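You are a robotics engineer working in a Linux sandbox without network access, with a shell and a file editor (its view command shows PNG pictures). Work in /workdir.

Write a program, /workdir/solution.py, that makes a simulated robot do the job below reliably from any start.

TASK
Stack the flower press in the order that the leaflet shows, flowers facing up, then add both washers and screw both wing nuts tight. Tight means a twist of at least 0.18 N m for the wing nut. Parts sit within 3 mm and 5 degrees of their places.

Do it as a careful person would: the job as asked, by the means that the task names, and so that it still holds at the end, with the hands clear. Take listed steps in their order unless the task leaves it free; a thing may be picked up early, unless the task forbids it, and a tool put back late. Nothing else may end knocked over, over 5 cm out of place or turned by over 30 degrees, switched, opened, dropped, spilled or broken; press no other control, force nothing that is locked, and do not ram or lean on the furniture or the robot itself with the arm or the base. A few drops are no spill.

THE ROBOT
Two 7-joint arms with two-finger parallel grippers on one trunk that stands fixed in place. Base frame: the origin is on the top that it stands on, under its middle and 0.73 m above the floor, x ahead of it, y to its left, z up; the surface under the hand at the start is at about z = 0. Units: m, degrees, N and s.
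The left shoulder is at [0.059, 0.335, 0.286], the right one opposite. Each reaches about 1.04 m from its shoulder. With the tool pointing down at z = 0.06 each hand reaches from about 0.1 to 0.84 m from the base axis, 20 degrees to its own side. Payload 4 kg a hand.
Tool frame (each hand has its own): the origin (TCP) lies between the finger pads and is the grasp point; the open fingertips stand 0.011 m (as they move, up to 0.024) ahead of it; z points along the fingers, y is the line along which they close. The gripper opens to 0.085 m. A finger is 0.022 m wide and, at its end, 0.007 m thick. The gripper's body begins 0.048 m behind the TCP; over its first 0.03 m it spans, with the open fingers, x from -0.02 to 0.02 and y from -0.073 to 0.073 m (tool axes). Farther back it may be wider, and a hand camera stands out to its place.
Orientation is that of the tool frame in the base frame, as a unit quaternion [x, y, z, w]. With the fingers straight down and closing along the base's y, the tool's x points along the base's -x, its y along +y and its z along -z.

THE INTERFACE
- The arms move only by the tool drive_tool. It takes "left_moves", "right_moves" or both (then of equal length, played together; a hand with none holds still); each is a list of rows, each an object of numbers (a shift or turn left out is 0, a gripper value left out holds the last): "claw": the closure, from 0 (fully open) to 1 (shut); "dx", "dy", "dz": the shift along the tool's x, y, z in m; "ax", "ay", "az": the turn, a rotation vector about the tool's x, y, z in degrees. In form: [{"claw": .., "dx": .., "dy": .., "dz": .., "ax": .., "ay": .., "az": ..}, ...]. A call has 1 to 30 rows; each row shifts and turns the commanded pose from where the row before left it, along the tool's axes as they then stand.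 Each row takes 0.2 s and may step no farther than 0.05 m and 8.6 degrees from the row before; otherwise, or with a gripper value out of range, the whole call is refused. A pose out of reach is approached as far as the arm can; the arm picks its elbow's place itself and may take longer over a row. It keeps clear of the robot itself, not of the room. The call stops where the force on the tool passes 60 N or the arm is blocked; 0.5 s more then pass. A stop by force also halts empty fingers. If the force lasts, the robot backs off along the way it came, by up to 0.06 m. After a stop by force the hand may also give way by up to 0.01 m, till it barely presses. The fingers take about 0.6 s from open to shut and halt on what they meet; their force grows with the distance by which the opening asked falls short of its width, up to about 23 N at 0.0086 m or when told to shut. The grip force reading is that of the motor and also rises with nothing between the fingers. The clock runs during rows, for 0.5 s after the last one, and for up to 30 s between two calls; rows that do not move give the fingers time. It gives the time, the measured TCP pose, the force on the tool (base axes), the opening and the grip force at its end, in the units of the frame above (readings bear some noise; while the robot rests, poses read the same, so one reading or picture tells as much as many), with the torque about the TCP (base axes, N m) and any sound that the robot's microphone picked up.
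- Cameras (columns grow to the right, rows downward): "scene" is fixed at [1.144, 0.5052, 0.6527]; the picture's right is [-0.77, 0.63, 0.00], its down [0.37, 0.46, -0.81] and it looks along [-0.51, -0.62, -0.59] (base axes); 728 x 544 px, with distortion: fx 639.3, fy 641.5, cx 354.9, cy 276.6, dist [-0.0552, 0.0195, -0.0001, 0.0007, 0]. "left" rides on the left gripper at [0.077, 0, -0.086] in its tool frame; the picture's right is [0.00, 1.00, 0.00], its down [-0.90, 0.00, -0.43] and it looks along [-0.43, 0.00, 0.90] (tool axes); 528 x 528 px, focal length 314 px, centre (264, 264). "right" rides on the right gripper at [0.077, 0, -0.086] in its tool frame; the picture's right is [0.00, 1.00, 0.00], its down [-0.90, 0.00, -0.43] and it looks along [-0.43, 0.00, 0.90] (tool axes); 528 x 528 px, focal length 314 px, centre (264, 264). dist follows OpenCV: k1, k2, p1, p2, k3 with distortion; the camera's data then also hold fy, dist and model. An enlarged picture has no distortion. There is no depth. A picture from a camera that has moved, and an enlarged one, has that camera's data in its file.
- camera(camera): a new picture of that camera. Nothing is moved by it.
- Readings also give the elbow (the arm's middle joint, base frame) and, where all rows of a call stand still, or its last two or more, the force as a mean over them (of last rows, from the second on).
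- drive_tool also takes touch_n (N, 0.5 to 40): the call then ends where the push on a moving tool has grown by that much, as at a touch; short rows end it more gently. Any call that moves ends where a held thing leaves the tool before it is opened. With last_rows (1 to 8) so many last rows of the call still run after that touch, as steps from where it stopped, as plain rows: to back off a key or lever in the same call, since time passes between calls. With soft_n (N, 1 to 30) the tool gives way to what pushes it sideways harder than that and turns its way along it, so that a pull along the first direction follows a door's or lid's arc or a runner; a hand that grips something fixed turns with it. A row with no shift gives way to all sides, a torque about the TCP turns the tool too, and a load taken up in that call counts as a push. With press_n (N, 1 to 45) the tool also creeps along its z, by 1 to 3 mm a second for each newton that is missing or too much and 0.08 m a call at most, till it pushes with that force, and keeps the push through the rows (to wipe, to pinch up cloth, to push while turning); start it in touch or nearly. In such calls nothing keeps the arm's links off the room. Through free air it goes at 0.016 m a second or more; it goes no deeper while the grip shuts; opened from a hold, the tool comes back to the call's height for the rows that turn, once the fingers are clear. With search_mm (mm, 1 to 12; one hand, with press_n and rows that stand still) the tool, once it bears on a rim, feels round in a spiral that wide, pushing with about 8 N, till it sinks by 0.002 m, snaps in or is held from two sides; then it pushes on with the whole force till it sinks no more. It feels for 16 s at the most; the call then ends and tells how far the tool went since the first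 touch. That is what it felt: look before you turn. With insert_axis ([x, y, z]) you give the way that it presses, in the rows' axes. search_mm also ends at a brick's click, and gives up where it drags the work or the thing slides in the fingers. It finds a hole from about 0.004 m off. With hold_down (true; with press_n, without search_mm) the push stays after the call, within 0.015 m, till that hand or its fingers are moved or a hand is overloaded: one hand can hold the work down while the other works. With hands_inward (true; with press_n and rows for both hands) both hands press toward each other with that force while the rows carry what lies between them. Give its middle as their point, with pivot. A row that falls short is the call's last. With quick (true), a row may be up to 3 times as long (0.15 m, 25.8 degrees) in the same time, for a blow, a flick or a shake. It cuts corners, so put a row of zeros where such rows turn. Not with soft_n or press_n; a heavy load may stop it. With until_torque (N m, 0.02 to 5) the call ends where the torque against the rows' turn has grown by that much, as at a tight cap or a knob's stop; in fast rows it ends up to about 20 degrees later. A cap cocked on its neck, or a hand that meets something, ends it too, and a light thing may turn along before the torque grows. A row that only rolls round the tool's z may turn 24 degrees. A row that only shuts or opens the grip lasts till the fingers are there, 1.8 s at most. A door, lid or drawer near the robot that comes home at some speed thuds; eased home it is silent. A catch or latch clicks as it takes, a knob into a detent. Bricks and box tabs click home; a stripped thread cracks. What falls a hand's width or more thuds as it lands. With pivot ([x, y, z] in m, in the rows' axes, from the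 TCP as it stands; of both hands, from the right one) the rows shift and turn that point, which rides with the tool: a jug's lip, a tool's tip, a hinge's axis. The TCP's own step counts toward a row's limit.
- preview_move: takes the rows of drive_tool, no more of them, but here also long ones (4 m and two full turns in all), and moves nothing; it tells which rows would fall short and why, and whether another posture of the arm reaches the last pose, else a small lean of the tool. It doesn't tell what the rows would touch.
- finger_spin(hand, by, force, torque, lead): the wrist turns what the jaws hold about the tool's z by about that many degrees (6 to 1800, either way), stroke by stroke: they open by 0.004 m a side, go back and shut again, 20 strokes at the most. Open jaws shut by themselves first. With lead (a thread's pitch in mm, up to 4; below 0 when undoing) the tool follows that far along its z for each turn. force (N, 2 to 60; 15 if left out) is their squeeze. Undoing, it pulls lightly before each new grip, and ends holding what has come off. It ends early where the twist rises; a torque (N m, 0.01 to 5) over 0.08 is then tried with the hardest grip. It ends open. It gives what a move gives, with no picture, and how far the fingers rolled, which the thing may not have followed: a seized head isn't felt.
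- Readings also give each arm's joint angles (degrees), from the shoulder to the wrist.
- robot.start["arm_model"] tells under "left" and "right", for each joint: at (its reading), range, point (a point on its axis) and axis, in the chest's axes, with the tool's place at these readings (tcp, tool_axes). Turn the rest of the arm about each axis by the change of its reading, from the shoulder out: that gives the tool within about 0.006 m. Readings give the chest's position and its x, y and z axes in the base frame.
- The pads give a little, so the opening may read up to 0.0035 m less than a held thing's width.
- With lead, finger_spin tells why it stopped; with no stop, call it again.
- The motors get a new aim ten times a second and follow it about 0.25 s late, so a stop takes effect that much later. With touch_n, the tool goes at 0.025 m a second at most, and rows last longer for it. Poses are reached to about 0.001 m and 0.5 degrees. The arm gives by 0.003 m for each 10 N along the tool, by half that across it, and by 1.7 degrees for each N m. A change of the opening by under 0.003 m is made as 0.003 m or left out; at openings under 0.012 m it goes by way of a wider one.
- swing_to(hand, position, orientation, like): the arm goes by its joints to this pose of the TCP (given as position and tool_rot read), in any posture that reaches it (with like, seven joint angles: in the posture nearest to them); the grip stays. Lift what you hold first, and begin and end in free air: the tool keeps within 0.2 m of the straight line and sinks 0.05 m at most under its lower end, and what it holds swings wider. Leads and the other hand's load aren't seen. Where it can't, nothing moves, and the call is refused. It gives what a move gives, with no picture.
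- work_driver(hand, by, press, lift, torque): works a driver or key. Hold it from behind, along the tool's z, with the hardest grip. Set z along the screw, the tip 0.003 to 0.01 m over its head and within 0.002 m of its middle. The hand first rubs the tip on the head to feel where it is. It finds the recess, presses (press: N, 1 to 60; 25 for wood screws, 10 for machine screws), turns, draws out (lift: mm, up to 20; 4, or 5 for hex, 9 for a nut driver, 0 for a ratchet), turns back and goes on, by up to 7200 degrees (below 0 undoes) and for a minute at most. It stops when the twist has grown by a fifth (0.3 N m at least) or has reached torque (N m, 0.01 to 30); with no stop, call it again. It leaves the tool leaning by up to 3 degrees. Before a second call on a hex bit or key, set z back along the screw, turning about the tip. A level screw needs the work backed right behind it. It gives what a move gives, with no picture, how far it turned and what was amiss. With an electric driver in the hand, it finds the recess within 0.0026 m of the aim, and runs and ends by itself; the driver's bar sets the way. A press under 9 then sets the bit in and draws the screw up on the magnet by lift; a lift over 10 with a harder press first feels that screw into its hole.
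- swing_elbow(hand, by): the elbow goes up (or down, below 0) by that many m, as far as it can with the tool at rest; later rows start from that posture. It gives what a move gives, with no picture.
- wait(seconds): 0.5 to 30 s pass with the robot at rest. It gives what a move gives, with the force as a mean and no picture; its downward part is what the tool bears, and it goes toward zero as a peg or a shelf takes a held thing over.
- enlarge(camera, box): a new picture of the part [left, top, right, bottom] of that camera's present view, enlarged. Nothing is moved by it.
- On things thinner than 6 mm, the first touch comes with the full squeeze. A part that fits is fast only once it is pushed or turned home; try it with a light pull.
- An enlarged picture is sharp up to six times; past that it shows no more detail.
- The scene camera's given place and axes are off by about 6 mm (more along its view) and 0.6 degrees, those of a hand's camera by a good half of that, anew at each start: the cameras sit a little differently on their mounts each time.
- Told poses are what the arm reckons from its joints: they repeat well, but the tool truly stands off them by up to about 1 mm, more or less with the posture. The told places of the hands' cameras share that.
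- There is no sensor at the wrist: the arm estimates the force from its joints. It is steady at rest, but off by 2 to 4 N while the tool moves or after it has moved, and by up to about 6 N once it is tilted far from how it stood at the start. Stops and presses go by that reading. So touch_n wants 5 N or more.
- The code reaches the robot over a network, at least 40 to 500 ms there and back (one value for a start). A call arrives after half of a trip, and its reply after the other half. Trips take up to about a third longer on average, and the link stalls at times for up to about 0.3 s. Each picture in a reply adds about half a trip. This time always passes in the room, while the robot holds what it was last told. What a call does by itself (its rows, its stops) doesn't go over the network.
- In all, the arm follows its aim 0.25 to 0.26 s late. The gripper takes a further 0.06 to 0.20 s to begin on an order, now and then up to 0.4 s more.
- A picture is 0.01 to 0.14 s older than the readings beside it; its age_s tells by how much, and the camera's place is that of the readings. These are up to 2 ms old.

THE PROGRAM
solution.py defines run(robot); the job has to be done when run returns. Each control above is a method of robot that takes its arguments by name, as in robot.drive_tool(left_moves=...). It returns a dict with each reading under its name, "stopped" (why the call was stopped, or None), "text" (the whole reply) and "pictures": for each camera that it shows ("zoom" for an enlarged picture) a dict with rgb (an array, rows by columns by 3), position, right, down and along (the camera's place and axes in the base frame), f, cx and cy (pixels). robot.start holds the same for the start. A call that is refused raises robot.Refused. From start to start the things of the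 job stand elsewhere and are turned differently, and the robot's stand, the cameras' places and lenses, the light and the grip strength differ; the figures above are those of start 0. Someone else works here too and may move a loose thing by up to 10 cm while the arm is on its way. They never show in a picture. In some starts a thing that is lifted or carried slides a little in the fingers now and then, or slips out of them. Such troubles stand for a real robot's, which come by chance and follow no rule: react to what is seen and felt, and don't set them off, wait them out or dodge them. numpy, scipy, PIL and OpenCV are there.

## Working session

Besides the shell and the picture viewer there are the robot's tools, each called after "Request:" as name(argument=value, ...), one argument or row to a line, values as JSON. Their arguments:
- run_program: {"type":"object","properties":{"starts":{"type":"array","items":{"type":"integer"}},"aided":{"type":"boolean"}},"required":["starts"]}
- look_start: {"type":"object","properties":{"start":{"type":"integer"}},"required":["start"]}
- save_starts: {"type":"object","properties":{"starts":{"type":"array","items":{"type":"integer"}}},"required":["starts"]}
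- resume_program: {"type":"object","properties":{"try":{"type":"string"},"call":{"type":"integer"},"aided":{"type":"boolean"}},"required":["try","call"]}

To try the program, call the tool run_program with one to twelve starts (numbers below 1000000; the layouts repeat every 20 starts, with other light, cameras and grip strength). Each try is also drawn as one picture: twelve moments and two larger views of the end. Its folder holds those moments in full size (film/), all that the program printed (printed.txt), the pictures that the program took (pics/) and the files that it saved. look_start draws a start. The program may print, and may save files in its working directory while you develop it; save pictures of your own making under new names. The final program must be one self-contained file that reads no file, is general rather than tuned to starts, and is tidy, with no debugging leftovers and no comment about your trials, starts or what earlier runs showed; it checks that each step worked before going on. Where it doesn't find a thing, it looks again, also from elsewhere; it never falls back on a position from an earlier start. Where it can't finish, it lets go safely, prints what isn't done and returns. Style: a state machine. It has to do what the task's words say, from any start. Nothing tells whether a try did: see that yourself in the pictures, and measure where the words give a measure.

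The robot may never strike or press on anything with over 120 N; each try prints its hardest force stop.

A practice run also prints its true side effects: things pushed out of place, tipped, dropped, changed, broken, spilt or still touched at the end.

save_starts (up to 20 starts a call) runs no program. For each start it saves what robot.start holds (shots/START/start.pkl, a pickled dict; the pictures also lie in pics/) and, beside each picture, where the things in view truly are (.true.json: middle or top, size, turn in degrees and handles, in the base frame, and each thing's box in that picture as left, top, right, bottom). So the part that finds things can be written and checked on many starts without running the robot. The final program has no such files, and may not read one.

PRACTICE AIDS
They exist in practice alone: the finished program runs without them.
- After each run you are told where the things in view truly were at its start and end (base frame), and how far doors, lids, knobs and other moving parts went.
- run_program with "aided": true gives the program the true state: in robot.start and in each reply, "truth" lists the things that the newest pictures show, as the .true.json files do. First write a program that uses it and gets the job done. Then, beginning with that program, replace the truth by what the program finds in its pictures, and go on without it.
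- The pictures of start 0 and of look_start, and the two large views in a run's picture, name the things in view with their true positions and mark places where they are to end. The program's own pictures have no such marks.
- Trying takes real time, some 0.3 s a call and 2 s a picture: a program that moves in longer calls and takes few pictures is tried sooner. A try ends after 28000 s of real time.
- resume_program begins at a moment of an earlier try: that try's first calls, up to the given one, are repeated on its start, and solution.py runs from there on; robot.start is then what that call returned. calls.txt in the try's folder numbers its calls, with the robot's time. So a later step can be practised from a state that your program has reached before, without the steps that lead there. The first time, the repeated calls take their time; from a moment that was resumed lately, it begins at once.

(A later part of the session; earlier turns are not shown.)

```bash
            raise Setback(f"the {self.wanted} did not go over the bolts")
        tips = apply(tool_frame(above), box_corners((-0.009, 0.009), [0], [fingertip_reach(PLATE_SIZE[1])]))[:, 2].min()
        arm.move(moved(above, (room.stack_top + 0.001 - min(tips, BOLT_TOP_Z + 0.001)) * UP), touch_n=6)
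        rep(arm, 'down')
        arm.release(PLATE_OPENING, CARRY_Z + 0.012)
        return self.check_stack

    def check_stack(self):
        """Tell from the top of the stack whether the next plate is on it."""
        view, room = self.arm.look(), self.room
        for kind, z in ((self.wanted, room.stack_top + THICKNESS[self.wanted]), (self.stacked[-1], room.stack_top)):
            frame, support = fit_plate(view, room.on_press(z), (0.003, 0.003, 0.005, 0.03, 0.05, 0.03))
            seen, turn = name_plate(view, frame, board_colour_in(view, room.board))
            note('top', kind, seen, turn, slip_text(room.on_press(z), frame), support)
            if seen != kind or support < 0.6 or tilt_of(frame) > 2.5 or np.linalg.norm((frame - room.on_press(z))[:3, 3]) > 0.004:
                continue
            if kind != self.wanted:
                return self.search
            if kind in FLOWERS and not set(self.stacked) & set(FLOWERS):
                room.press = room.on_press(BOARD_Z, turn)
            return self.step_done()
        self.setbacks += 1
        return self.locate_press

    # -- states: the washers

    def washer_plans(self, washer, arms):
        floor, room_at = self.room.floor_under(washer.centre), self.ground_around(washer)
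        for arm, lean in itertools.product(arms, (0, 10, -10, 20, 30)):
            at_bolt = self.best([Plan(arm, bolt_poses(self.bolt, 0.019 * UP, azimuth, lean), WASHER_OPENING)
                                 for azimuth in range(0, 360, 45)], 0.05)[0]
            for azimuth in range(0, 360, 10) if at_bolt and arm.mount is not None else ():
                grip = pinch(washer.centre - 0.005 * UP, floor - 0.0005, 2 * WASHER_RADIUS, azimuth, lean)
                room = room_at(finger_prints(grip, WASHER_OPENING, 2 * WASHER_RADIUS))
                cost = abs(lean) / 60 + 2.0 * (room < 0.001).any() + np.maximum(1 - room / 0.008, 0).mean() * 4
                yield Plan(arm, [over(grip), grip], WASHER_OPENING, cost - washer.score, washer)

    def take_washer(self):
        washer = self.approach(self.choose([plan for part in self.in_stock() for plan in self.washer_plans(part, self.arms)]), 0.015)
        if washer is None:
            return self.next_step
        arm = self.arm
        zoom = arm.look_closely(washer.centre, 0.02)
        place, score = seek(zoom, WASHER_OUTLINE, washer.centre, 0.006, 0.00015)
        washer.frame, support = fit_washer(zoom, level_frame(place, 0.0), (0.004, 0.004, 0.008, 0.03, 0.03))
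        note('washer', place, score, washer.centre, tilt_of(washer.frame), support)
        if support < 0.6:
            self.loose.remove(washer)
            return self.next_step
        grip = self.go(self.choose(self.washer_plans(washer, [arm]))).poses[1]
        aim = arm.close_in(moved(grip, 0.008 * UP), (0.012, 0.0))
        if not arm.move(moved(aim, -0.008 * UP), touch_n=6):
            arm.move(moved(arm.pose, 0.001 * UP))
        washer.frame = level_frame(washer.centre, grip[3])
        self.pick_up(washer, 2 * WASHER_RADIUS - 0.0035, 2 * WASHER_RADIUS + 0.0015)
        return self.thread_washer

    def fit_held_washer(self, zoom):
        load = self.arm.load
        place, _ = seek(zoom, WASHER_OUTLINE, apply(zoom.tool, load.frame[:3, 3]), 0.006, 0.00015)
        fits = [fit_washer(zoom, frame, (0.003, 0.001, 0.003, 0.05, 0.15))
                for frame in (zoom.tool @ load.frame, rigid((zoom.tool @ load.frame)[:3, :3], place))]
        frame, support = max(fits, key=lambda fit: fit[1])
        note('in hand', slip_text(zoom.tool @ load.frame, frame), support)
        if support < 0.6:
            raise Setback("the washer cannot be made out in the hand")
        load.frame = invert(zoom.tool) @ frame
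        return frame

    def thread_washer(self):
        arm, load = self.arm, self.arm.load
        viewpoint = self.go(self.choose([Plan(arm, bolt_poses(self.bolt, load.frame[:3, 3], azimuth, arm.pose[4]), WASHER_OPENING)
                                         for azimuth in arm.pose[3] + np.arange(0, 360, 15)])).poses[0]
        zoom = arm.look_closely([self.bolt, apply(arm.frame, load.frame[:3, 3])], 0.014)
        if not self.sight_bolt(zoom):
            raise Setback("the bolt is not in sight")
        self.fit_held_washer(zoom)
        lean = viewpoint[4] + np.clip(lean_to_level(load.frame) - viewpoint[4], -15, 15)
        aim = arm.close_in(pose_with(load.frame[:3, 3], self.bolt + (WASHER_THICKNESS + 0.002) * UP, viewpoint[3], lean),
                           (0.008, 0.004, 0.0))
        free = arm.move(moved(aim, -0.006 * UP), touch_n=5)
        frame = self.fit_held_washer(arm.look_closely(apply(arm.frame, load.frame[:3, 3]), 0.014))
        if not free or gap(frame[:3, 3], self.bolt) > 0.0025 or frame[2, 3] > BOLT_TOP_Z:
            raise Setback("the washer did not go over the bolt")
        arm.release(WASHER_OPENING, CARRY_Z)
        arm.move(viewpoint)
        return self.check_washer

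    def check_washer(self):
        zoom = self.arm.look_closely(self.bolt - 0.005 * UP, 0.02)
        if not self.sight_bolt(zoom):
            self.setbacks += 1
            return self.locate_press
        place, score = seek(zoom, ring_outline(WASHER_RADIUS), at_height(self.bolt, self.seat), 0.004, 0.00015)
        note('washer on the lid', (place - self.bolt)[:2] * 1000, score)
        if score > 0.5 and gap(place, self.bolt) < 0.002:
            return self.step_done()
        self.setbacks += 1
        return self.search

    # -- states: the wing nuts

    def stroke_plans(self, arm, azimuths, sweeps=(180.0,)):
        """Ways to turn the nut on the bolt: the poses are one above it, then those of a stroke."""
        place = at_height(self.bolt, self.seat + 0.0025)
        for azimuth, sweep in itertools.product(azimuths, sweeps) if arm.mount is not None else ():
            poses = [pinch(place, 0.0, 2 * HUB_RADIUS, azimuth - turn) for turn in np.arange(0.0, sweep + 1, STROKE_STEP)]
            yield Plan(arm, [raised(poses[0], CARRY_Z + 0.006), *poses], NUT_OPENING, (180 - sweep) / 60)

    def nut_plans(self, nut):
        """Ways to lift a nut that stands, to stand up one that lies, or to move one to where there is room for that."""
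        floor, room_at, corners = self.room.floor_under(nut.centre), self.ground_around(nut), nut.corners()
        axis, standing = heading(bearing(nut.frame[:3, 2])), tilt_of(nut.frame) < 15
        landing = nut.centre - np.outer((0.008, 0.018, 0.028), axis)
        room_to_stand = floor == BOARD_Z and min(room_at(landing).min(), board_margin(self.room.board, landing).min() - 0.008) > 0.008

        def plan(arm, grip, opening, width, cost, then):
            tight = room_at(finger_prints(grip, opening, width)) < 0.002
            return Plan(arm, [over(grip), grip], opening, cost + 2.5 * tight.any() + 4 * tight.mean() - nut.score, nut, then)

        for arm in self.arms:
            can_screw = self.best(self.stroke_plans(arm, range(0, 360, 20)), 0.0)[0] is not None
            for turn in (0, 180):
                if standing and can_screw:
                    grip = pinch(at_height(nut.centre, floor + 0.003), 0.0, 2 * HUB_RADIUS, nut.yaw + turn)
                    yield plan(arm, grip, HUB_OPENING, 2 * HUB_RADIUS, 0.0, self.lift_nut)
                elif not standing and room_to_stand:
                    place = at_height(apply(nut.frame, WING_TIP * UP) - 0.008 * axis, floor + 0.0012)
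                    grip = pinch(place, 0.0, 2 * WING_RADIUS, bearing(axis) + turn)
                    yield plan(arm, grip, NUT_OPENING, 2 * HUB_RADIUS, 0.0 if can_screw else 0.3, self.stand_nut)
            for turn, lean in itertools.product(range(0, 360, 15), (0, 15, -15)):
                extent = (corners - nut.centre) @ heading(nut.yaw + turn + 90)
                place = at_height(nut.centre + heading(nut.yaw + turn + 90) * (extent.min() + extent.max()) / 2, 0.0)
                grip = pinch(place, floor + 0.001, np.ptp(extent), nut.yaw + turn, lean)
                cost = 1.2 + 0.5 * abs(np.sin(np.radians(2 * turn))) + abs(lean) / 50
                yield plan(arm, grip, np.ptp(extent) + 0.009, np.ptp(extent), cost, self.shift_nut)

    def take_nut(self):
        """Measure a loose nut from close by and bring the open fingers down beside it."""
        nut = self.approach(self.choose([plan for part in self.in_stock() for plan in self.nut_plans(part)]), 0.035)
        if nut is None:
            return self.next_step
        arm, floor = self.arm, self.room.floor_under(nut.centre)
        nut.frame, support = measure_nut(arm.look_closely(nut.centre, 0.03), at_height(nut.centre, floor))
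        note('nut', nut.centre, nut.yaw, tilt_of(nut.frame), nut.frame[2, 0], support)
        if support < 0.6:
            self.loose.remove(nut)
            raise Setback("the nut cannot be made out")
        plan = self.choose(self.nut_plans(nut))
        if plan.arm is not arm:
            return self.take_nut
        grip = self.go(plan).poses[1]
        aim = arm.close_in(moved(grip, 0.02 * UP), (0.006, 0.0))
        if not arm.move(moved(aim, -0.02 * UP), touch_n=5):
            if arm.pose[2] > grip[2] + 0.004:
                raise Setback("the fingers met something beside the nut")
            arm.move(moved(arm.pose, 0.001 * UP))
        self.loose.sort(key=lambda part: part is not nut)
        return plan.then

    def stand_nut(self):
        """Fingers that close slowly on the wings of a lying nut wedge it up onto its hub."""
        arm, grip = self.arm, pose_of(self.arm.aim)
        arm.play(arm.rows_open(0.034, 0.030, 0.026, 0.022, 0.018))
        arm.move(moved(grip, 0.005 * UP))
        arm.play(arm.rows_open(0.0))
        rep(arm, 'wedged')
        arm.play(arm.rows_open(0.017))
        arm.release(NUT_OPENING, CARRY_Z)
        return self.take_nut

    def shift_nut(self):
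        self.pick_up(self.loose[0], 0.002, 2 * WING_RADIUS + 0.003)
        return self.put_down

    def lift_nut(self):
        self.pick_up(self.loose[0], *HUB_WIDTHS)
        return self.start_nut

    def start_nut(self):
        """Set the nut on the bolt and turn it half a turn about its own axis under a light push."""
        arm, load = self.arm, self.arm.load
        plans = list(self.stroke_plans(arm, range(0, 360, 10)))
        for plan in plans:
            plan.poses[0] = bolt_poses(self.bolt, load.frame[:3, 3], plan.poses[0][3], 0.0)[0] + (0, 0, 0.006, 0, 0)
        azimuth = self.go(self.choose(plans)).poses[0][3]
        if not self.sight_bolt(arm.look_closely(self.bolt, 0.014)):
            raise Setback("the bolt is not in sight")
        zoom = arm.look_closely(nut_middle(arm.frame @ load.frame), 0.02)
        frame, support = find_held_nut(zoom, load.frame)
        note('in hand', slip_text(zoom.tool @ load.frame, frame), support)
        if support < 0.6:
            raise Setback("the nut cannot be made out in the hand")
        load.frame = invert(zoom.tool) @ frame
        if abs(lean_to_level(load.frame)) > 5 or abs(load.frame[0, 3]) > 0.006:
            return self.put_down
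        foot = load.frame[:3, 3]
        aim = arm.close_in(pose_with(foot, self.bolt + 0.002 * UP, azimuth), (0.008, 0.004, 0.0))
        arm.move(moved(aim, -0.01 * UP), touch_n=5)
        place = at_height(apply(tool_frame(aim), foot), apply(arm.frame, foot)[2])
        note('nut on the bolt', (place - self.bolt) * 1000)
        if place[2] > BOLT_TOP_Z - 0.001:
            raise Setback("the nut did not go onto the bolt")
        arm.play(arm.rows_to(*[pose_with(foot, place - 0.004 * UP, azimuth - turn) for turn in range(0, 181, 30)]))
        rep(arm, 'started')
        arm.load = None
        self.leave_nut(raised(aim, CARRY_Z + 0.006))
        return self.screw_nut

    def leave_nut(self, start):
        """Take the push off the nut, open, and turn back to where the stroke began."""
        arm, pose = self.arm, pose_of(self.arm.aim)
        turned = (start[3] - pose[3] + 45) % 360 - 45
        arm.play(arm.rows_to(raised(pose, arm.pose[2])) + arm.rows_open(NUT_OPENING)
                 + arm.rows_to(raised(pose, start[2])) + arm.rows_roll(-turned))

    def stroke(self, poses, near_seat):
        """Turn the nut by its hub, pushing down so that the press stays put; True once it is tight.

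        A tight nut stands still and its wings prise the fingers apart. That takes about 0.4 N m,
        well over the 0.18 N m asked for, and it also limits the twist.
        """
        arm, tight = self.arm, False
        arm.play(arm.rows_to(poses[0]) + arm.rows_open(0.0))
        if not HUB_WIDTHS[0] < arm.opening < HUB_WIDTHS[1]:
            raise Setback("the fingers missed the nut's hub")
        if not near_seat:
            arm.play(arm.rows_advance(0.008) + arm.rows_roll(poses[0][3] - poses[-1][3]))
        for _ in poses[1:] if near_seat else ():
            arm.bear_down(HOLDING_FORCE)
            tight = arm.play(arm.rows_roll(STROKE_STEP)) and arm.opening > TIGHT_OPENING
            note(stroke_text(arm))
            if tight:
                arm.play(arm.rows_roll(-STROKE_STEP))
                break
        note('stroke', stroke_text(arm))
        self.leave_nut(poses[0])
        return tight

    def sight_nut_on_bolt(self):
        """The frame of the nut on the bolt now worked on, or None."""
        nut = find_nut_on_bolt(self.arm.look_closely(self.bolt, 0.03), self.bolt, self.seat)
        if nut is not None:
            note('nut on bolt', (nut[:3, 3] - at_height(self.bolt, self.seat)) * 1000, bearing(nut[:3, 0]), tilt_of(nut))
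            self.room.press = translated(self.room.press, at_height(nut[:3, 3] - self.bolt, 0.0))
            self.room.post_radius, self.room.post_top = WING_RADIUS, self.seat + NUT_HEIGHT
            self.nutted.add(self.end)
        return nut

    def screw_nut(self):
        """See how high the nut still stands and give it a few strokes, in small steps near its seat."""
        arm, nut = self.arm, self.sight_nut_on_bolt()
        if nut is None:
            self.nutted.discard(self.end)
            self.setbacks += 1
            return self.search if self.sight_bolt(arm.look_closely(self.bolt, 0.014)) else self.locate_press
        wings = bearing(nut[:3, 0])
        poses = self.go(self.choose(self.stroke_plans(arm, (wings, wings + 180), (180.0, 135.0, 90.0)))).poses
        for count in range(1, 5 if poses[1][3] - poses[-1][3] > 179 else 2):
            if self.stroke(poses[1:], nut[2, 3] - count * THREAD_PITCH / 2 < self.seat + 0.0015):
                arm.move(poses[0])
                return self.check_nut
        arm.move(poses[0])
        return self.screw_nut

    def check_nut(self):
        nut = self.sight_nut_on_bolt()
        if nut is None or nut[2, 3] > self.seat + 0.002:
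            raise Setback("the nut is not down on its washer")
        return self.step_done()

    # -- states: setting things right

    def ground_goals(self, nut):
        """Places with room all round for a nut, as (frame, cost)."""
        spots = at_height(nut.centre, BOARD_Z) + box_corners(*2 * [np.arange(-0.16, 0.17, 0.01)], [0.0])
        room = np.minimum(self.ground_around(nut)(spots), board_margin(self.room.board, spots) - 0.01)
        room = np.minimum(room, self.room.to_press(spots) - 0.02)
        seen = np.all([nut.view.sees(spots + 0.025 * heading(angle)) for angle in (0, 90, 180, 270)], axis=0)
        costs = 60 * np.maximum(0.042 - room, 0) + 2 * np.linalg.norm(spots - self.room.press[:3, 3], axis=1) + 1.0 * ~seen
        lifted = translated(nut.frame, -at_height(nut.centre, self.room.floor_under(nut.centre)))
        return [(level_frame(spots[k], turn) @ lifted, costs[k]) for k in np.argsort(costs)[:60:3] for turn in range(0, 360, 45)]

    def put_down(self):
        """Lay down what the hand holds: a plate on free rails, a nut on bare board, a washer where it was."""
        arm, load = self.arm, self.arm.load
        kind, opening = load.part.kind, min(arm.opening + 0.014, FULL_OPENING)
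        goals = self.ground_goals(load.part) if kind == "nut" else self.rail_goals(kind) if kind in KIT else []
        plans = []
        for goal, cost in [*goals, (load.part.frame, 8.0)]:
            pose = pose_for(load.frame, goal)
            plans.append(Plan(arm, [raised(pose, max(pose[2] + 0.02, CARRY_Z)), pose], opening, cost, Part(kind, goal)))
        plan = self.go(self.choose(plans))
        arm.move(moved(plan.poses[1], 0.012 * UP))
        arm.move(moved(plan.poses[1], -0.003 * UP), touch_n=5)
        rep(arm, 'put down')
        arm.release(opening, CARRY_Z)
        self.loose.append(plan.part)
        return self.next_step

    def revisit_press(self):
        """Go to where the present step's place on the press can be checked."""
        along = bearing(self.room.press[:3, 0])
        if self.wanted == "nut":
            self.go(self.choose([plan for arm in self.arms for plan in self.stroke_plans(arm, range(0, 360, 20), (180.0, 90.0))]))
            return self.screw_nut
        if self.wanted == "washer":
            self.go(self.choose([Plan(arm, bolt_poses(self.bolt, 0.02 * UP, azimuth, lean)[:1], FULL_OPENING, abs(lean) / 60)
                                 for arm, azimuth, lean in itertools.product(self.arms, range(0, 360, 30), LEANS) if arm.mount is not None]))
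            return self.check_washer
        self.go(self.choose([Plan(arm, press_viewpoints(self.room.press[:3, 3], along + turn, lean, [0.0], [0.09]), FULL_OPENING, abs(lean) / 60)
                             for arm, turn, lean in itertools.product(self.arms, range(0, 360, 45), LEANS) if arm.mount is not None]))
        return self.check_stack

    def recover(self):
        """After a setback: try again with what the hand holds or lay it down; with an empty hand, look afresh."""
        arm = self.arm
        if arm.load is not None:
            arm.rise()
            kind = arm.load.part.kind
            if kind != self.wanted or arm.mount is None or self.setbacks % 3 == 0 or kind == "nut" and arm.opening > HUB_WIDTHS[1]:
                return self.put_down
            return {"washer": self.thread_washer, "nut": self.start_nut}.get(kind, self.thread_plate)
        self.mishap = arm.pose[:3]
        arm.release(min(arm.opening + 0.014, FULL_OPENING), CARRY_Z)
        return self.next_step if self.to_calibrate or self.done == len(self.steps) else self.revisit_press

    def finish(self):
        """Leave the hands empty and clear, and say what is not done."""
        tidying = [self.put_down] if self.arm.load else []
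        tidying += [lambda: self.arm.release(min(self.arm.opening + 0.014, FULL_OPENING), CARRY_Z), *[arm.park for arm in self.arms]]
        for tidy in tidying:
            try:
                tidy()
            except (Setback, self.robot.Refused) as setback:
                print(f"Setback: {setback}.")
        if not self.steps:
            print("Not done: the leaflet could not be read, so nothing is assembled.")
        elif self.done < len(self.steps):
            print("Not done:", ", ".join(f"tighten nut {1 + (end < 0)}" if kind == "nut" else f"add {kind}"
                                         for kind, end in dict.fromkeys(self.steps[self.done:])))
        else:
            print("The press is stacked and both wing nuts are tight.")


def run(robot):
    job = Job(robot)
    job.run(job.next_step)
E
python - <<'E'
def sub(path, old, new, count=1):
    s=open(path).read()
    assert old in s, (path, old[:60])
    open(path,'w').write(s.replace(old,new,count))
def between(path, a, b, new):
    s=open(path).read(); i=s.index(a); j=s.index(b,i) if b else len(s)
    open(path,'w').write(s[:i]+new+s[j:])
P3,P4,P5='/workdir/dev/p3_parts.py','/workdir/dev/p4_arm.py','/workdir/dev/p5_job.py'
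between(P4,'    def grasp(','    # -- the camera','''    def grasp(self, part, least, most):
        """Shut the fingers on a part and check its width."""
        self.play(self.rows_open(0.0))
        rep(self, 'grasp')
        if not least < self.opening < most:
            raise Setback(f"the fingers missed the {part.kind}")
        self.load = Load(part, invert(self.frame) @ part.frame)

    def lift(self):
        """Raise the load gently and straight up, higher if it hangs aslant."""
        pose, part = pose_of(self.aim), self.load.part
        dip = max(part.centre[2] - part.corners()[:, 2].min() - 0.015, 0.0)
        self.play(self.rows_to(moved(pose, 0.01 * UP), stride=0.005)
                  + self.rows_to(raised(pose, max(pose[2] + 0.03, CARRY_Z + dip)), stride=0.04))

    def release(self, opening, z):
        """Take any push off, open the fingers and draw back up to a height."""
        self.load = None
        pose = pose_of(self.aim)
        rows = self.rows_to(raised(pose, self.pose[2])) if self.pose[2] > pose[2] + 0.002 else []
        self.play(rows + self.rows_open(opening))
        self.rise(z)

''')
sub(P3,'def measure_plates(','''def find_held_plate(view, frame, spread):
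    """The frame of a plate that may have slid in the fingers."""
    slides = [(0, 0, 0), (0.01, 0, 0), (-0.01, 0, 0), (0, 0, -0.005), (0.02, 0, 0), (-0.02, 0, 0)]
    guesses = [frame @ nudge([*slide, 0, 0, 0]) for slide in slides] + [frame @ nudge([0, 0, 0, 0, dip, 0]) for dip in (0.2, -0.2)]
    return max((fit_plate(view, guess, spread) for guess in guesses), key=lambda fit: fit[1])[0]


def measure_plates(''')
open(P3,'a').write('''def find_held_nut(view, in_hand):
    """The frame of a nut that may have slid or tipped between the fingers, and its support."""
    middle = translated(np.eye(4), HUB_HEIGHT / 2 * UP)
    slides = [(0, 0, 0), (0.003, 0, 0), (-0.003, 0, 0), (0, 0, -0.003)]
    guesses = [nudge([*slide, 0, 0, 0]) for slide in slides] + [middle @ nudge([0, 0, 0, 0, dip, 0]) @ invert(middle) for dip in (0.25, -0.25)]
    fits = [fit_nut(view, view.tool @ in_hand @ guess, (0.002, 0.001, 0.002, 0.02, 0.1, 0.1)) for guess in guesses]
    return max(fits, key=lambda fit: fit[1])


def find_nut_on_bolt(view, top, seat):
    """The frame of the nut that sits on a bolt, or None."""
    fits = []
    for z in np.linspace(seat, BOLT_TOP_Z - 0.002, 3):
        overlap, nut = match_nut(view, at_height(top, z), NUT_STANDING, 0.0006)
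        for place in (nut[:3, 3], at_height(top, z)) if overlap > 0.4 else ():
            frame, support = fit_nut(view, rigid(nut[:3, :3], place), (0.0015, 0.0015, 0.003, 0.01, 0.01, 0.15))
            fits.append((support - 20 * gap(frame[:3, 3], top), frame))
    merit, frame = max(fits, key=lambda fit: fit[0], default=(0.0, None))
    return frame if merit > 0.5 else None


''')
sub(P5,"note('state', state.__name__, self.robot_clock(), self.robot.n)","note_state(self, state)")
E
cat > dev/dbg.py <<'E'
# dev only
import pickle,time
np.set_printoptions(precision=4,suppress=True,linewidth=200)
def rep(a,tag=''):
    p=a.pose
    print('    ',tag,a.side[0],'p',(p[:3]*1000).round(1),p[3:].round(1),'err',((a.frame-a.aim)[:3,3]*1000).round(1),'F',a.read('ft_force'),'w',a.opening,(a.reading['stopped'] or '')[:90],a.reading.get('sound') or '',flush=True)
def note(*a): print('    ',*[np.round(x,3) if isinstance(x,(float,np.floating,np.ndarray)) else x for x in a],flush=True)
def note_state(job,state):
    if state.__name__!='next_step': print('>',state.__name__,job.steps[job.done] if job.done<len(job.steps) else '','t',getattr(job.robot,'clock',0),'n',getattr(job.robot,'n',0),'cpu %.0f'%time.process_time(),flush=True)
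def slip_text(a,b):
    s=invert(a)@b
    return '%s %s'%((s[:3,3]*1000).round(1),np.degrees(cv2.Rodrigues(s[:3,:3])[0].ravel()).round(1))
def stock_text(found): return ' | '.join('%s %.0f,%.0f,%.1f y%.0f t%.0f s%.2f%s'%(p.kind,*(p.centre*1000),p.yaw,tilt_of(p.frame),p.score,' under '+p.under if p.under else '') for p in found)
def stroke_text(a):
    T=[(t['centre'],t['yaw']) for t in a.reading.get('truth') or [] if ('nut' in t['name'] and t['centre'][2]>0.04 and gap(t['centre'],a.pose)<0.03) or 'base' in t['name']]
    return '%s az %.0f Fz %.0f Tz %.2f w %.1f %s %s'%((a.pose[:3]*1000).round(1),a.pose[3],a.read('ft_force')[2],a.read('torque')[2],a.opening*1000,T or '',a.reading.get('sound') or '')
_n=[0]; _shown=[]
def show(views,pts,frame,support=None): _shown[:]=[views,pts,frame,support]
def save_shown(name):
    views,pts,frame,support=_shown; ims=[]
    for v in views:
        im=np.clip(v.rgb*(0.6+0.4*v.clear[...,None]),0,255).astype(np.uint8)[:,:,::-1].copy()
        for i,u in enumerate(v.project(apply(frame,pts))):
            s=1 if support is None else support[i]
            if abs(u).max()<5000: cv2.circle(im,(int((u[0]-.5)*16),int((u[1]-.5)*16)),16,(0,255,0) if s==1 else (0,0,255) if s==0 else (255,0,0),-1,cv2.LINE_AA,4)
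        ims.append(im)
    cv2.imwrite(name,np.hstack(ims))
def truth_survey(job,truth):
    job.loose=[]
    for t in truth:
        n=t['name']; c=np.array(t['centre'])
        if 'leaflet' in n: job.room.leaflet=level_frame(at_height(c,0)+0.0965*heading(t['yaw']-90),t['yaw'])
        elif n=='press base': job.room.press=level_frame(at_height(c,BOARD_Z),t['yaw'])
        elif n=='washer': job.loose.append(Part('washer',level_frame(at_height(c,0.0166),0.)))
        elif n=='wing nut': job.loose.append(Part('nut',level_frame(at_height(c,BOARD_Z),t['yaw']-90)@NUT_LYING))
        else:
            k='spacer' if 'spacer' in n else 'lid' if 'lid' in n else n.split()[0]
            job.loose.append(Part(k,level_frame(at_height(c,t['foot_top_z'][0]+THICKNESS[k]),t['yaw'])))
    job.plan_steps(['spacer','fern','spacer','poppy','spacer','marigold','spacer','lavender','spacer','lid'])
def dump(job):
    if not hasattr(job.robot,'n'): return ''
    st={k:v for k,v in job.__dict__.items() if k not in('arms','room','robot','overview','arm','to_calibrate','loose','random')}
    st['loose']=[(p.kind,p.frame,p.score,p.under) for p in job.loose]
    arms=[{k:v for k,v in a.__dict__.items() if k not in('room','robot','lens','load')} for a in job.arms]
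    for a in arms: a['reading']={k:v for k,v in a['reading'].items() if k not in('pictures','text','truth','arm_model')}
    lens=[{k:v for k,v in a.lens.__dict__.items() if k not in('rgb','clear')} for a in job.arms]
    name='job%d.pkl'%job.robot.n
    pickle.dump((st,arms,job.room.__dict__,lens,job.arms.index(job.arm)),open(name,'wb'))
    return name
def restore(robot,name):
    st,arms,room,lens,active=pickle.load(open(name,'rb'))
    job=Job.__new__(Job); job.__dict__.update(st); job.robot=robot; job.room=Room(); job.room.__dict__.update(room)
    job.loose=[Part(*p) for p in st['loose']]; job.arms=[]; job.to_calibrate=[]; job.random=np.random.default_rng(0)
    for d,l in zip(arms,lens):
        a=Arm.__new__(Arm); a.__dict__.update(d); a.robot=robot; a.room=job.room; a.load=None; job.arms.append(a)
        a.lens=View.__new__(View); a.lens.__dict__.update(l)
    job.arm=job.arms[active]
    return job
class Counted:
    def __init__(s,r,n=0): s.r=r; s.n=n; s.start=r.start; s.Refused=r.Refused; s.clock=0
    def __getattr__(s,k):
        f=getattr(s.r,k)
        def g(**kw):
            s.n+=1; s.last=f(**kw); s.clock=s.last.get('clock',s.clock)
            if s.last.get('sound'): print('     SOUND',s.last['sound'])
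            return s.last
        return g
def run(robot):
    job=Job(Counted(robot)); job.run(job.next_step)
E
./build.sh dev/dbg.py && wc solution.py && sed -n 1,5p runs/021_start1/calls.txt && tail -3 runs/021_start1/calls.txt
```

```text
  2104  11996 105087 solution.py
1 1.3 s drive_tool
2 6.4 s swing_to
3 7.6 s drive_tool
4 12.4 s swing_to
5 12.8 s camera
509 757.7 s drive_tool
510 759.5 s drive_tool
511 760.6 s drive_tool
```

```bash
cd /workdir && ls -la . dev runs | head -120 && wc -l dev/p*.py dev/dbg.py && cat build.sh
```

```text
.:
total 168
drwxr-xr-x 11 agent agent   4096 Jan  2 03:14 .
drwxr-xr-x 22 root  root    4096 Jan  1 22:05 ..
drwxr-xr-x  2 agent agent   4096 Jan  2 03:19 __pycache__
-rwxr-xr-x  1 agent agent     96 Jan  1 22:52 build.sh
drwxr-xr-x  2 agent agent   4096 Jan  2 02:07 dev
drwxr-xr-x  2 agent agent   4096 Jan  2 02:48 dev_ctx3
drwxr-xr-x  2 agent agent   4096 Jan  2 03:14 dev_ctx4
-rwxr-xr-x  1 agent agent    310 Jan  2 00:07 emb.sh
-rw-r--r--  1 agent agent    824 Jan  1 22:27 mont.py
drwxr-xr-x  2 agent agent   4096 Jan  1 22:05 pics
drwxr-xr-x 24 agent agent   4096 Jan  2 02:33 runs
drwxr-xr-x 29 agent agent   4096 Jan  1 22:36 shots
-rw-r--r--  1 agent agent 105087 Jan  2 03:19 solution.py
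drwxr-xr-x  3 agent agent   4096 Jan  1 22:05 start0
-rw-r--r--  1 agent agent   1279 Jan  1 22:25 summ.py
-rw-r--r--  1 agent agent    684 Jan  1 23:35 t.py
drwxr-xr-x  2 agent agent   4096 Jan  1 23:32 v

dev:
total 176
drwxr-xr-x  2 agent agent  4096 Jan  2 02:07 .
drwxr-xr-x 11 agent agent  4096 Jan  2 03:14 ..
-rw-r--r--  1 agent agent  6185 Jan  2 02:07 _emb.py
-rw-r--r--  1 agent agent  2428 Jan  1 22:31 base.py
-rw-r--r--  1 agent agent  4585 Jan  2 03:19 dbg.py
-rw-r--r--  1 agent agent  1521 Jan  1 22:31 e1.py
-rw-r--r--  1 agent agent  2282 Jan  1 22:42 e2.py
-rw-r--r--  1 agent agent  2085 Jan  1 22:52 e3.py
-rw-r--r--  1 agent agent  1016 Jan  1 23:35 e4.py
-rw-r--r--  1 agent agent  2790 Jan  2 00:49 e5.py
-rw-r--r--  1 agent agent  2474 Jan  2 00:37 e6.py
-rw-r--r--  1 agent agent  1359 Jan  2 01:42 e7.py
-rw-r--r--  1 agent agent   984 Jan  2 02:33 e8.py
-rw-r--r--  1 agent agent  1022 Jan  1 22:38 geo.py
-rw-r--r--  1 agent agent  2685 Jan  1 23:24 lib.py
-rw-r--r--  1 agent agent  3654 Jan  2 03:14 p1_geometry.py
-rw-r--r--  1 agent agent 12736 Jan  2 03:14 p2_vision.py
-rw-r--r--  1 agent agent 21340 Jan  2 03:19 p3_parts.py
-rw-r--r--  1 agent agent 19231 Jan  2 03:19 p4_arm.py
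-rw-r--r--  1 agent agent 43541 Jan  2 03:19 p5_job.py

runs:
total 96
drwxr-xr-x 24 agent agent 4096 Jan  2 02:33 .
drwxr-xr-x 11 agent agent 4096 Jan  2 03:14 ..
drwxr-xr-x  4 agent agent 4096 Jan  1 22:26 002_start0
drwxr-xr-x  4 agent agent 4096 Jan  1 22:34 003_start0
drwxr-xr-x  4 agent agent 4096 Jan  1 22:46 005_start0
drwxr-xr-x  4 agent agent 4096 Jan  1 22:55 006_start0
drwxr-xr-x  4 agent agent 4096 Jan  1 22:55 006_start1
drwxr-xr-x  4 agent agent 4096 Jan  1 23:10 007_start1
drwxr-xr-x  4 agent agent 4096 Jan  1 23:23 008_start1
drwxr-xr-x  4 agent agent 4096 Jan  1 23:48 009_start1
drwxr-xr-x  4 agent agent 4096 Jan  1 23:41 009_start10
drwxr-xr-x  4 agent agent 4096 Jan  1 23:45 009_start8
drwxr-xr-x  4 agent agent 4096 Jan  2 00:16 010_start1
drwxr-xr-x  4 agent agent 4096 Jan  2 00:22 011_start1
drwxr-xr-x  4 agent agent 4096 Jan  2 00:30 012_start1
drwxr-xr-x  4 agent agent 4096 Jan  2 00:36 013_start1
drwxr-xr-x  4 agent agent 4096 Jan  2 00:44 014_start1
drwxr-xr-x  4 agent agent 4096 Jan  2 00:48 015_start1
drwxr-xr-x  4 agent agent 4096 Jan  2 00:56 016_start1
drwxr-xr-x  3 agent agent 4096 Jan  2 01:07 017_start1
drwxr-xr-x  3 agent agent 4096 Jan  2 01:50 018_start1
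drwxr-xr-x  3 agent agent 4096 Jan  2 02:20 019_start1
drwxr-xr-x  3 agent agent 4096 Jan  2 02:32 020_start1
drwxr-xr-x  3 agent agent 4096 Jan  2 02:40 021_start1
   130 dev/p1_geometry.py
   252 dev/p2_vision.py
   445 dev/p3_parts.py
   396 dev/p4_arm.py
   812 dev/p5_job.py
    69 dev/dbg.py
  2104 total
#!/bin/sh
cd /workdir; cat dev/p[0-9]*.py "$@" > solution.py; python3 -m py_compile solution.py
```

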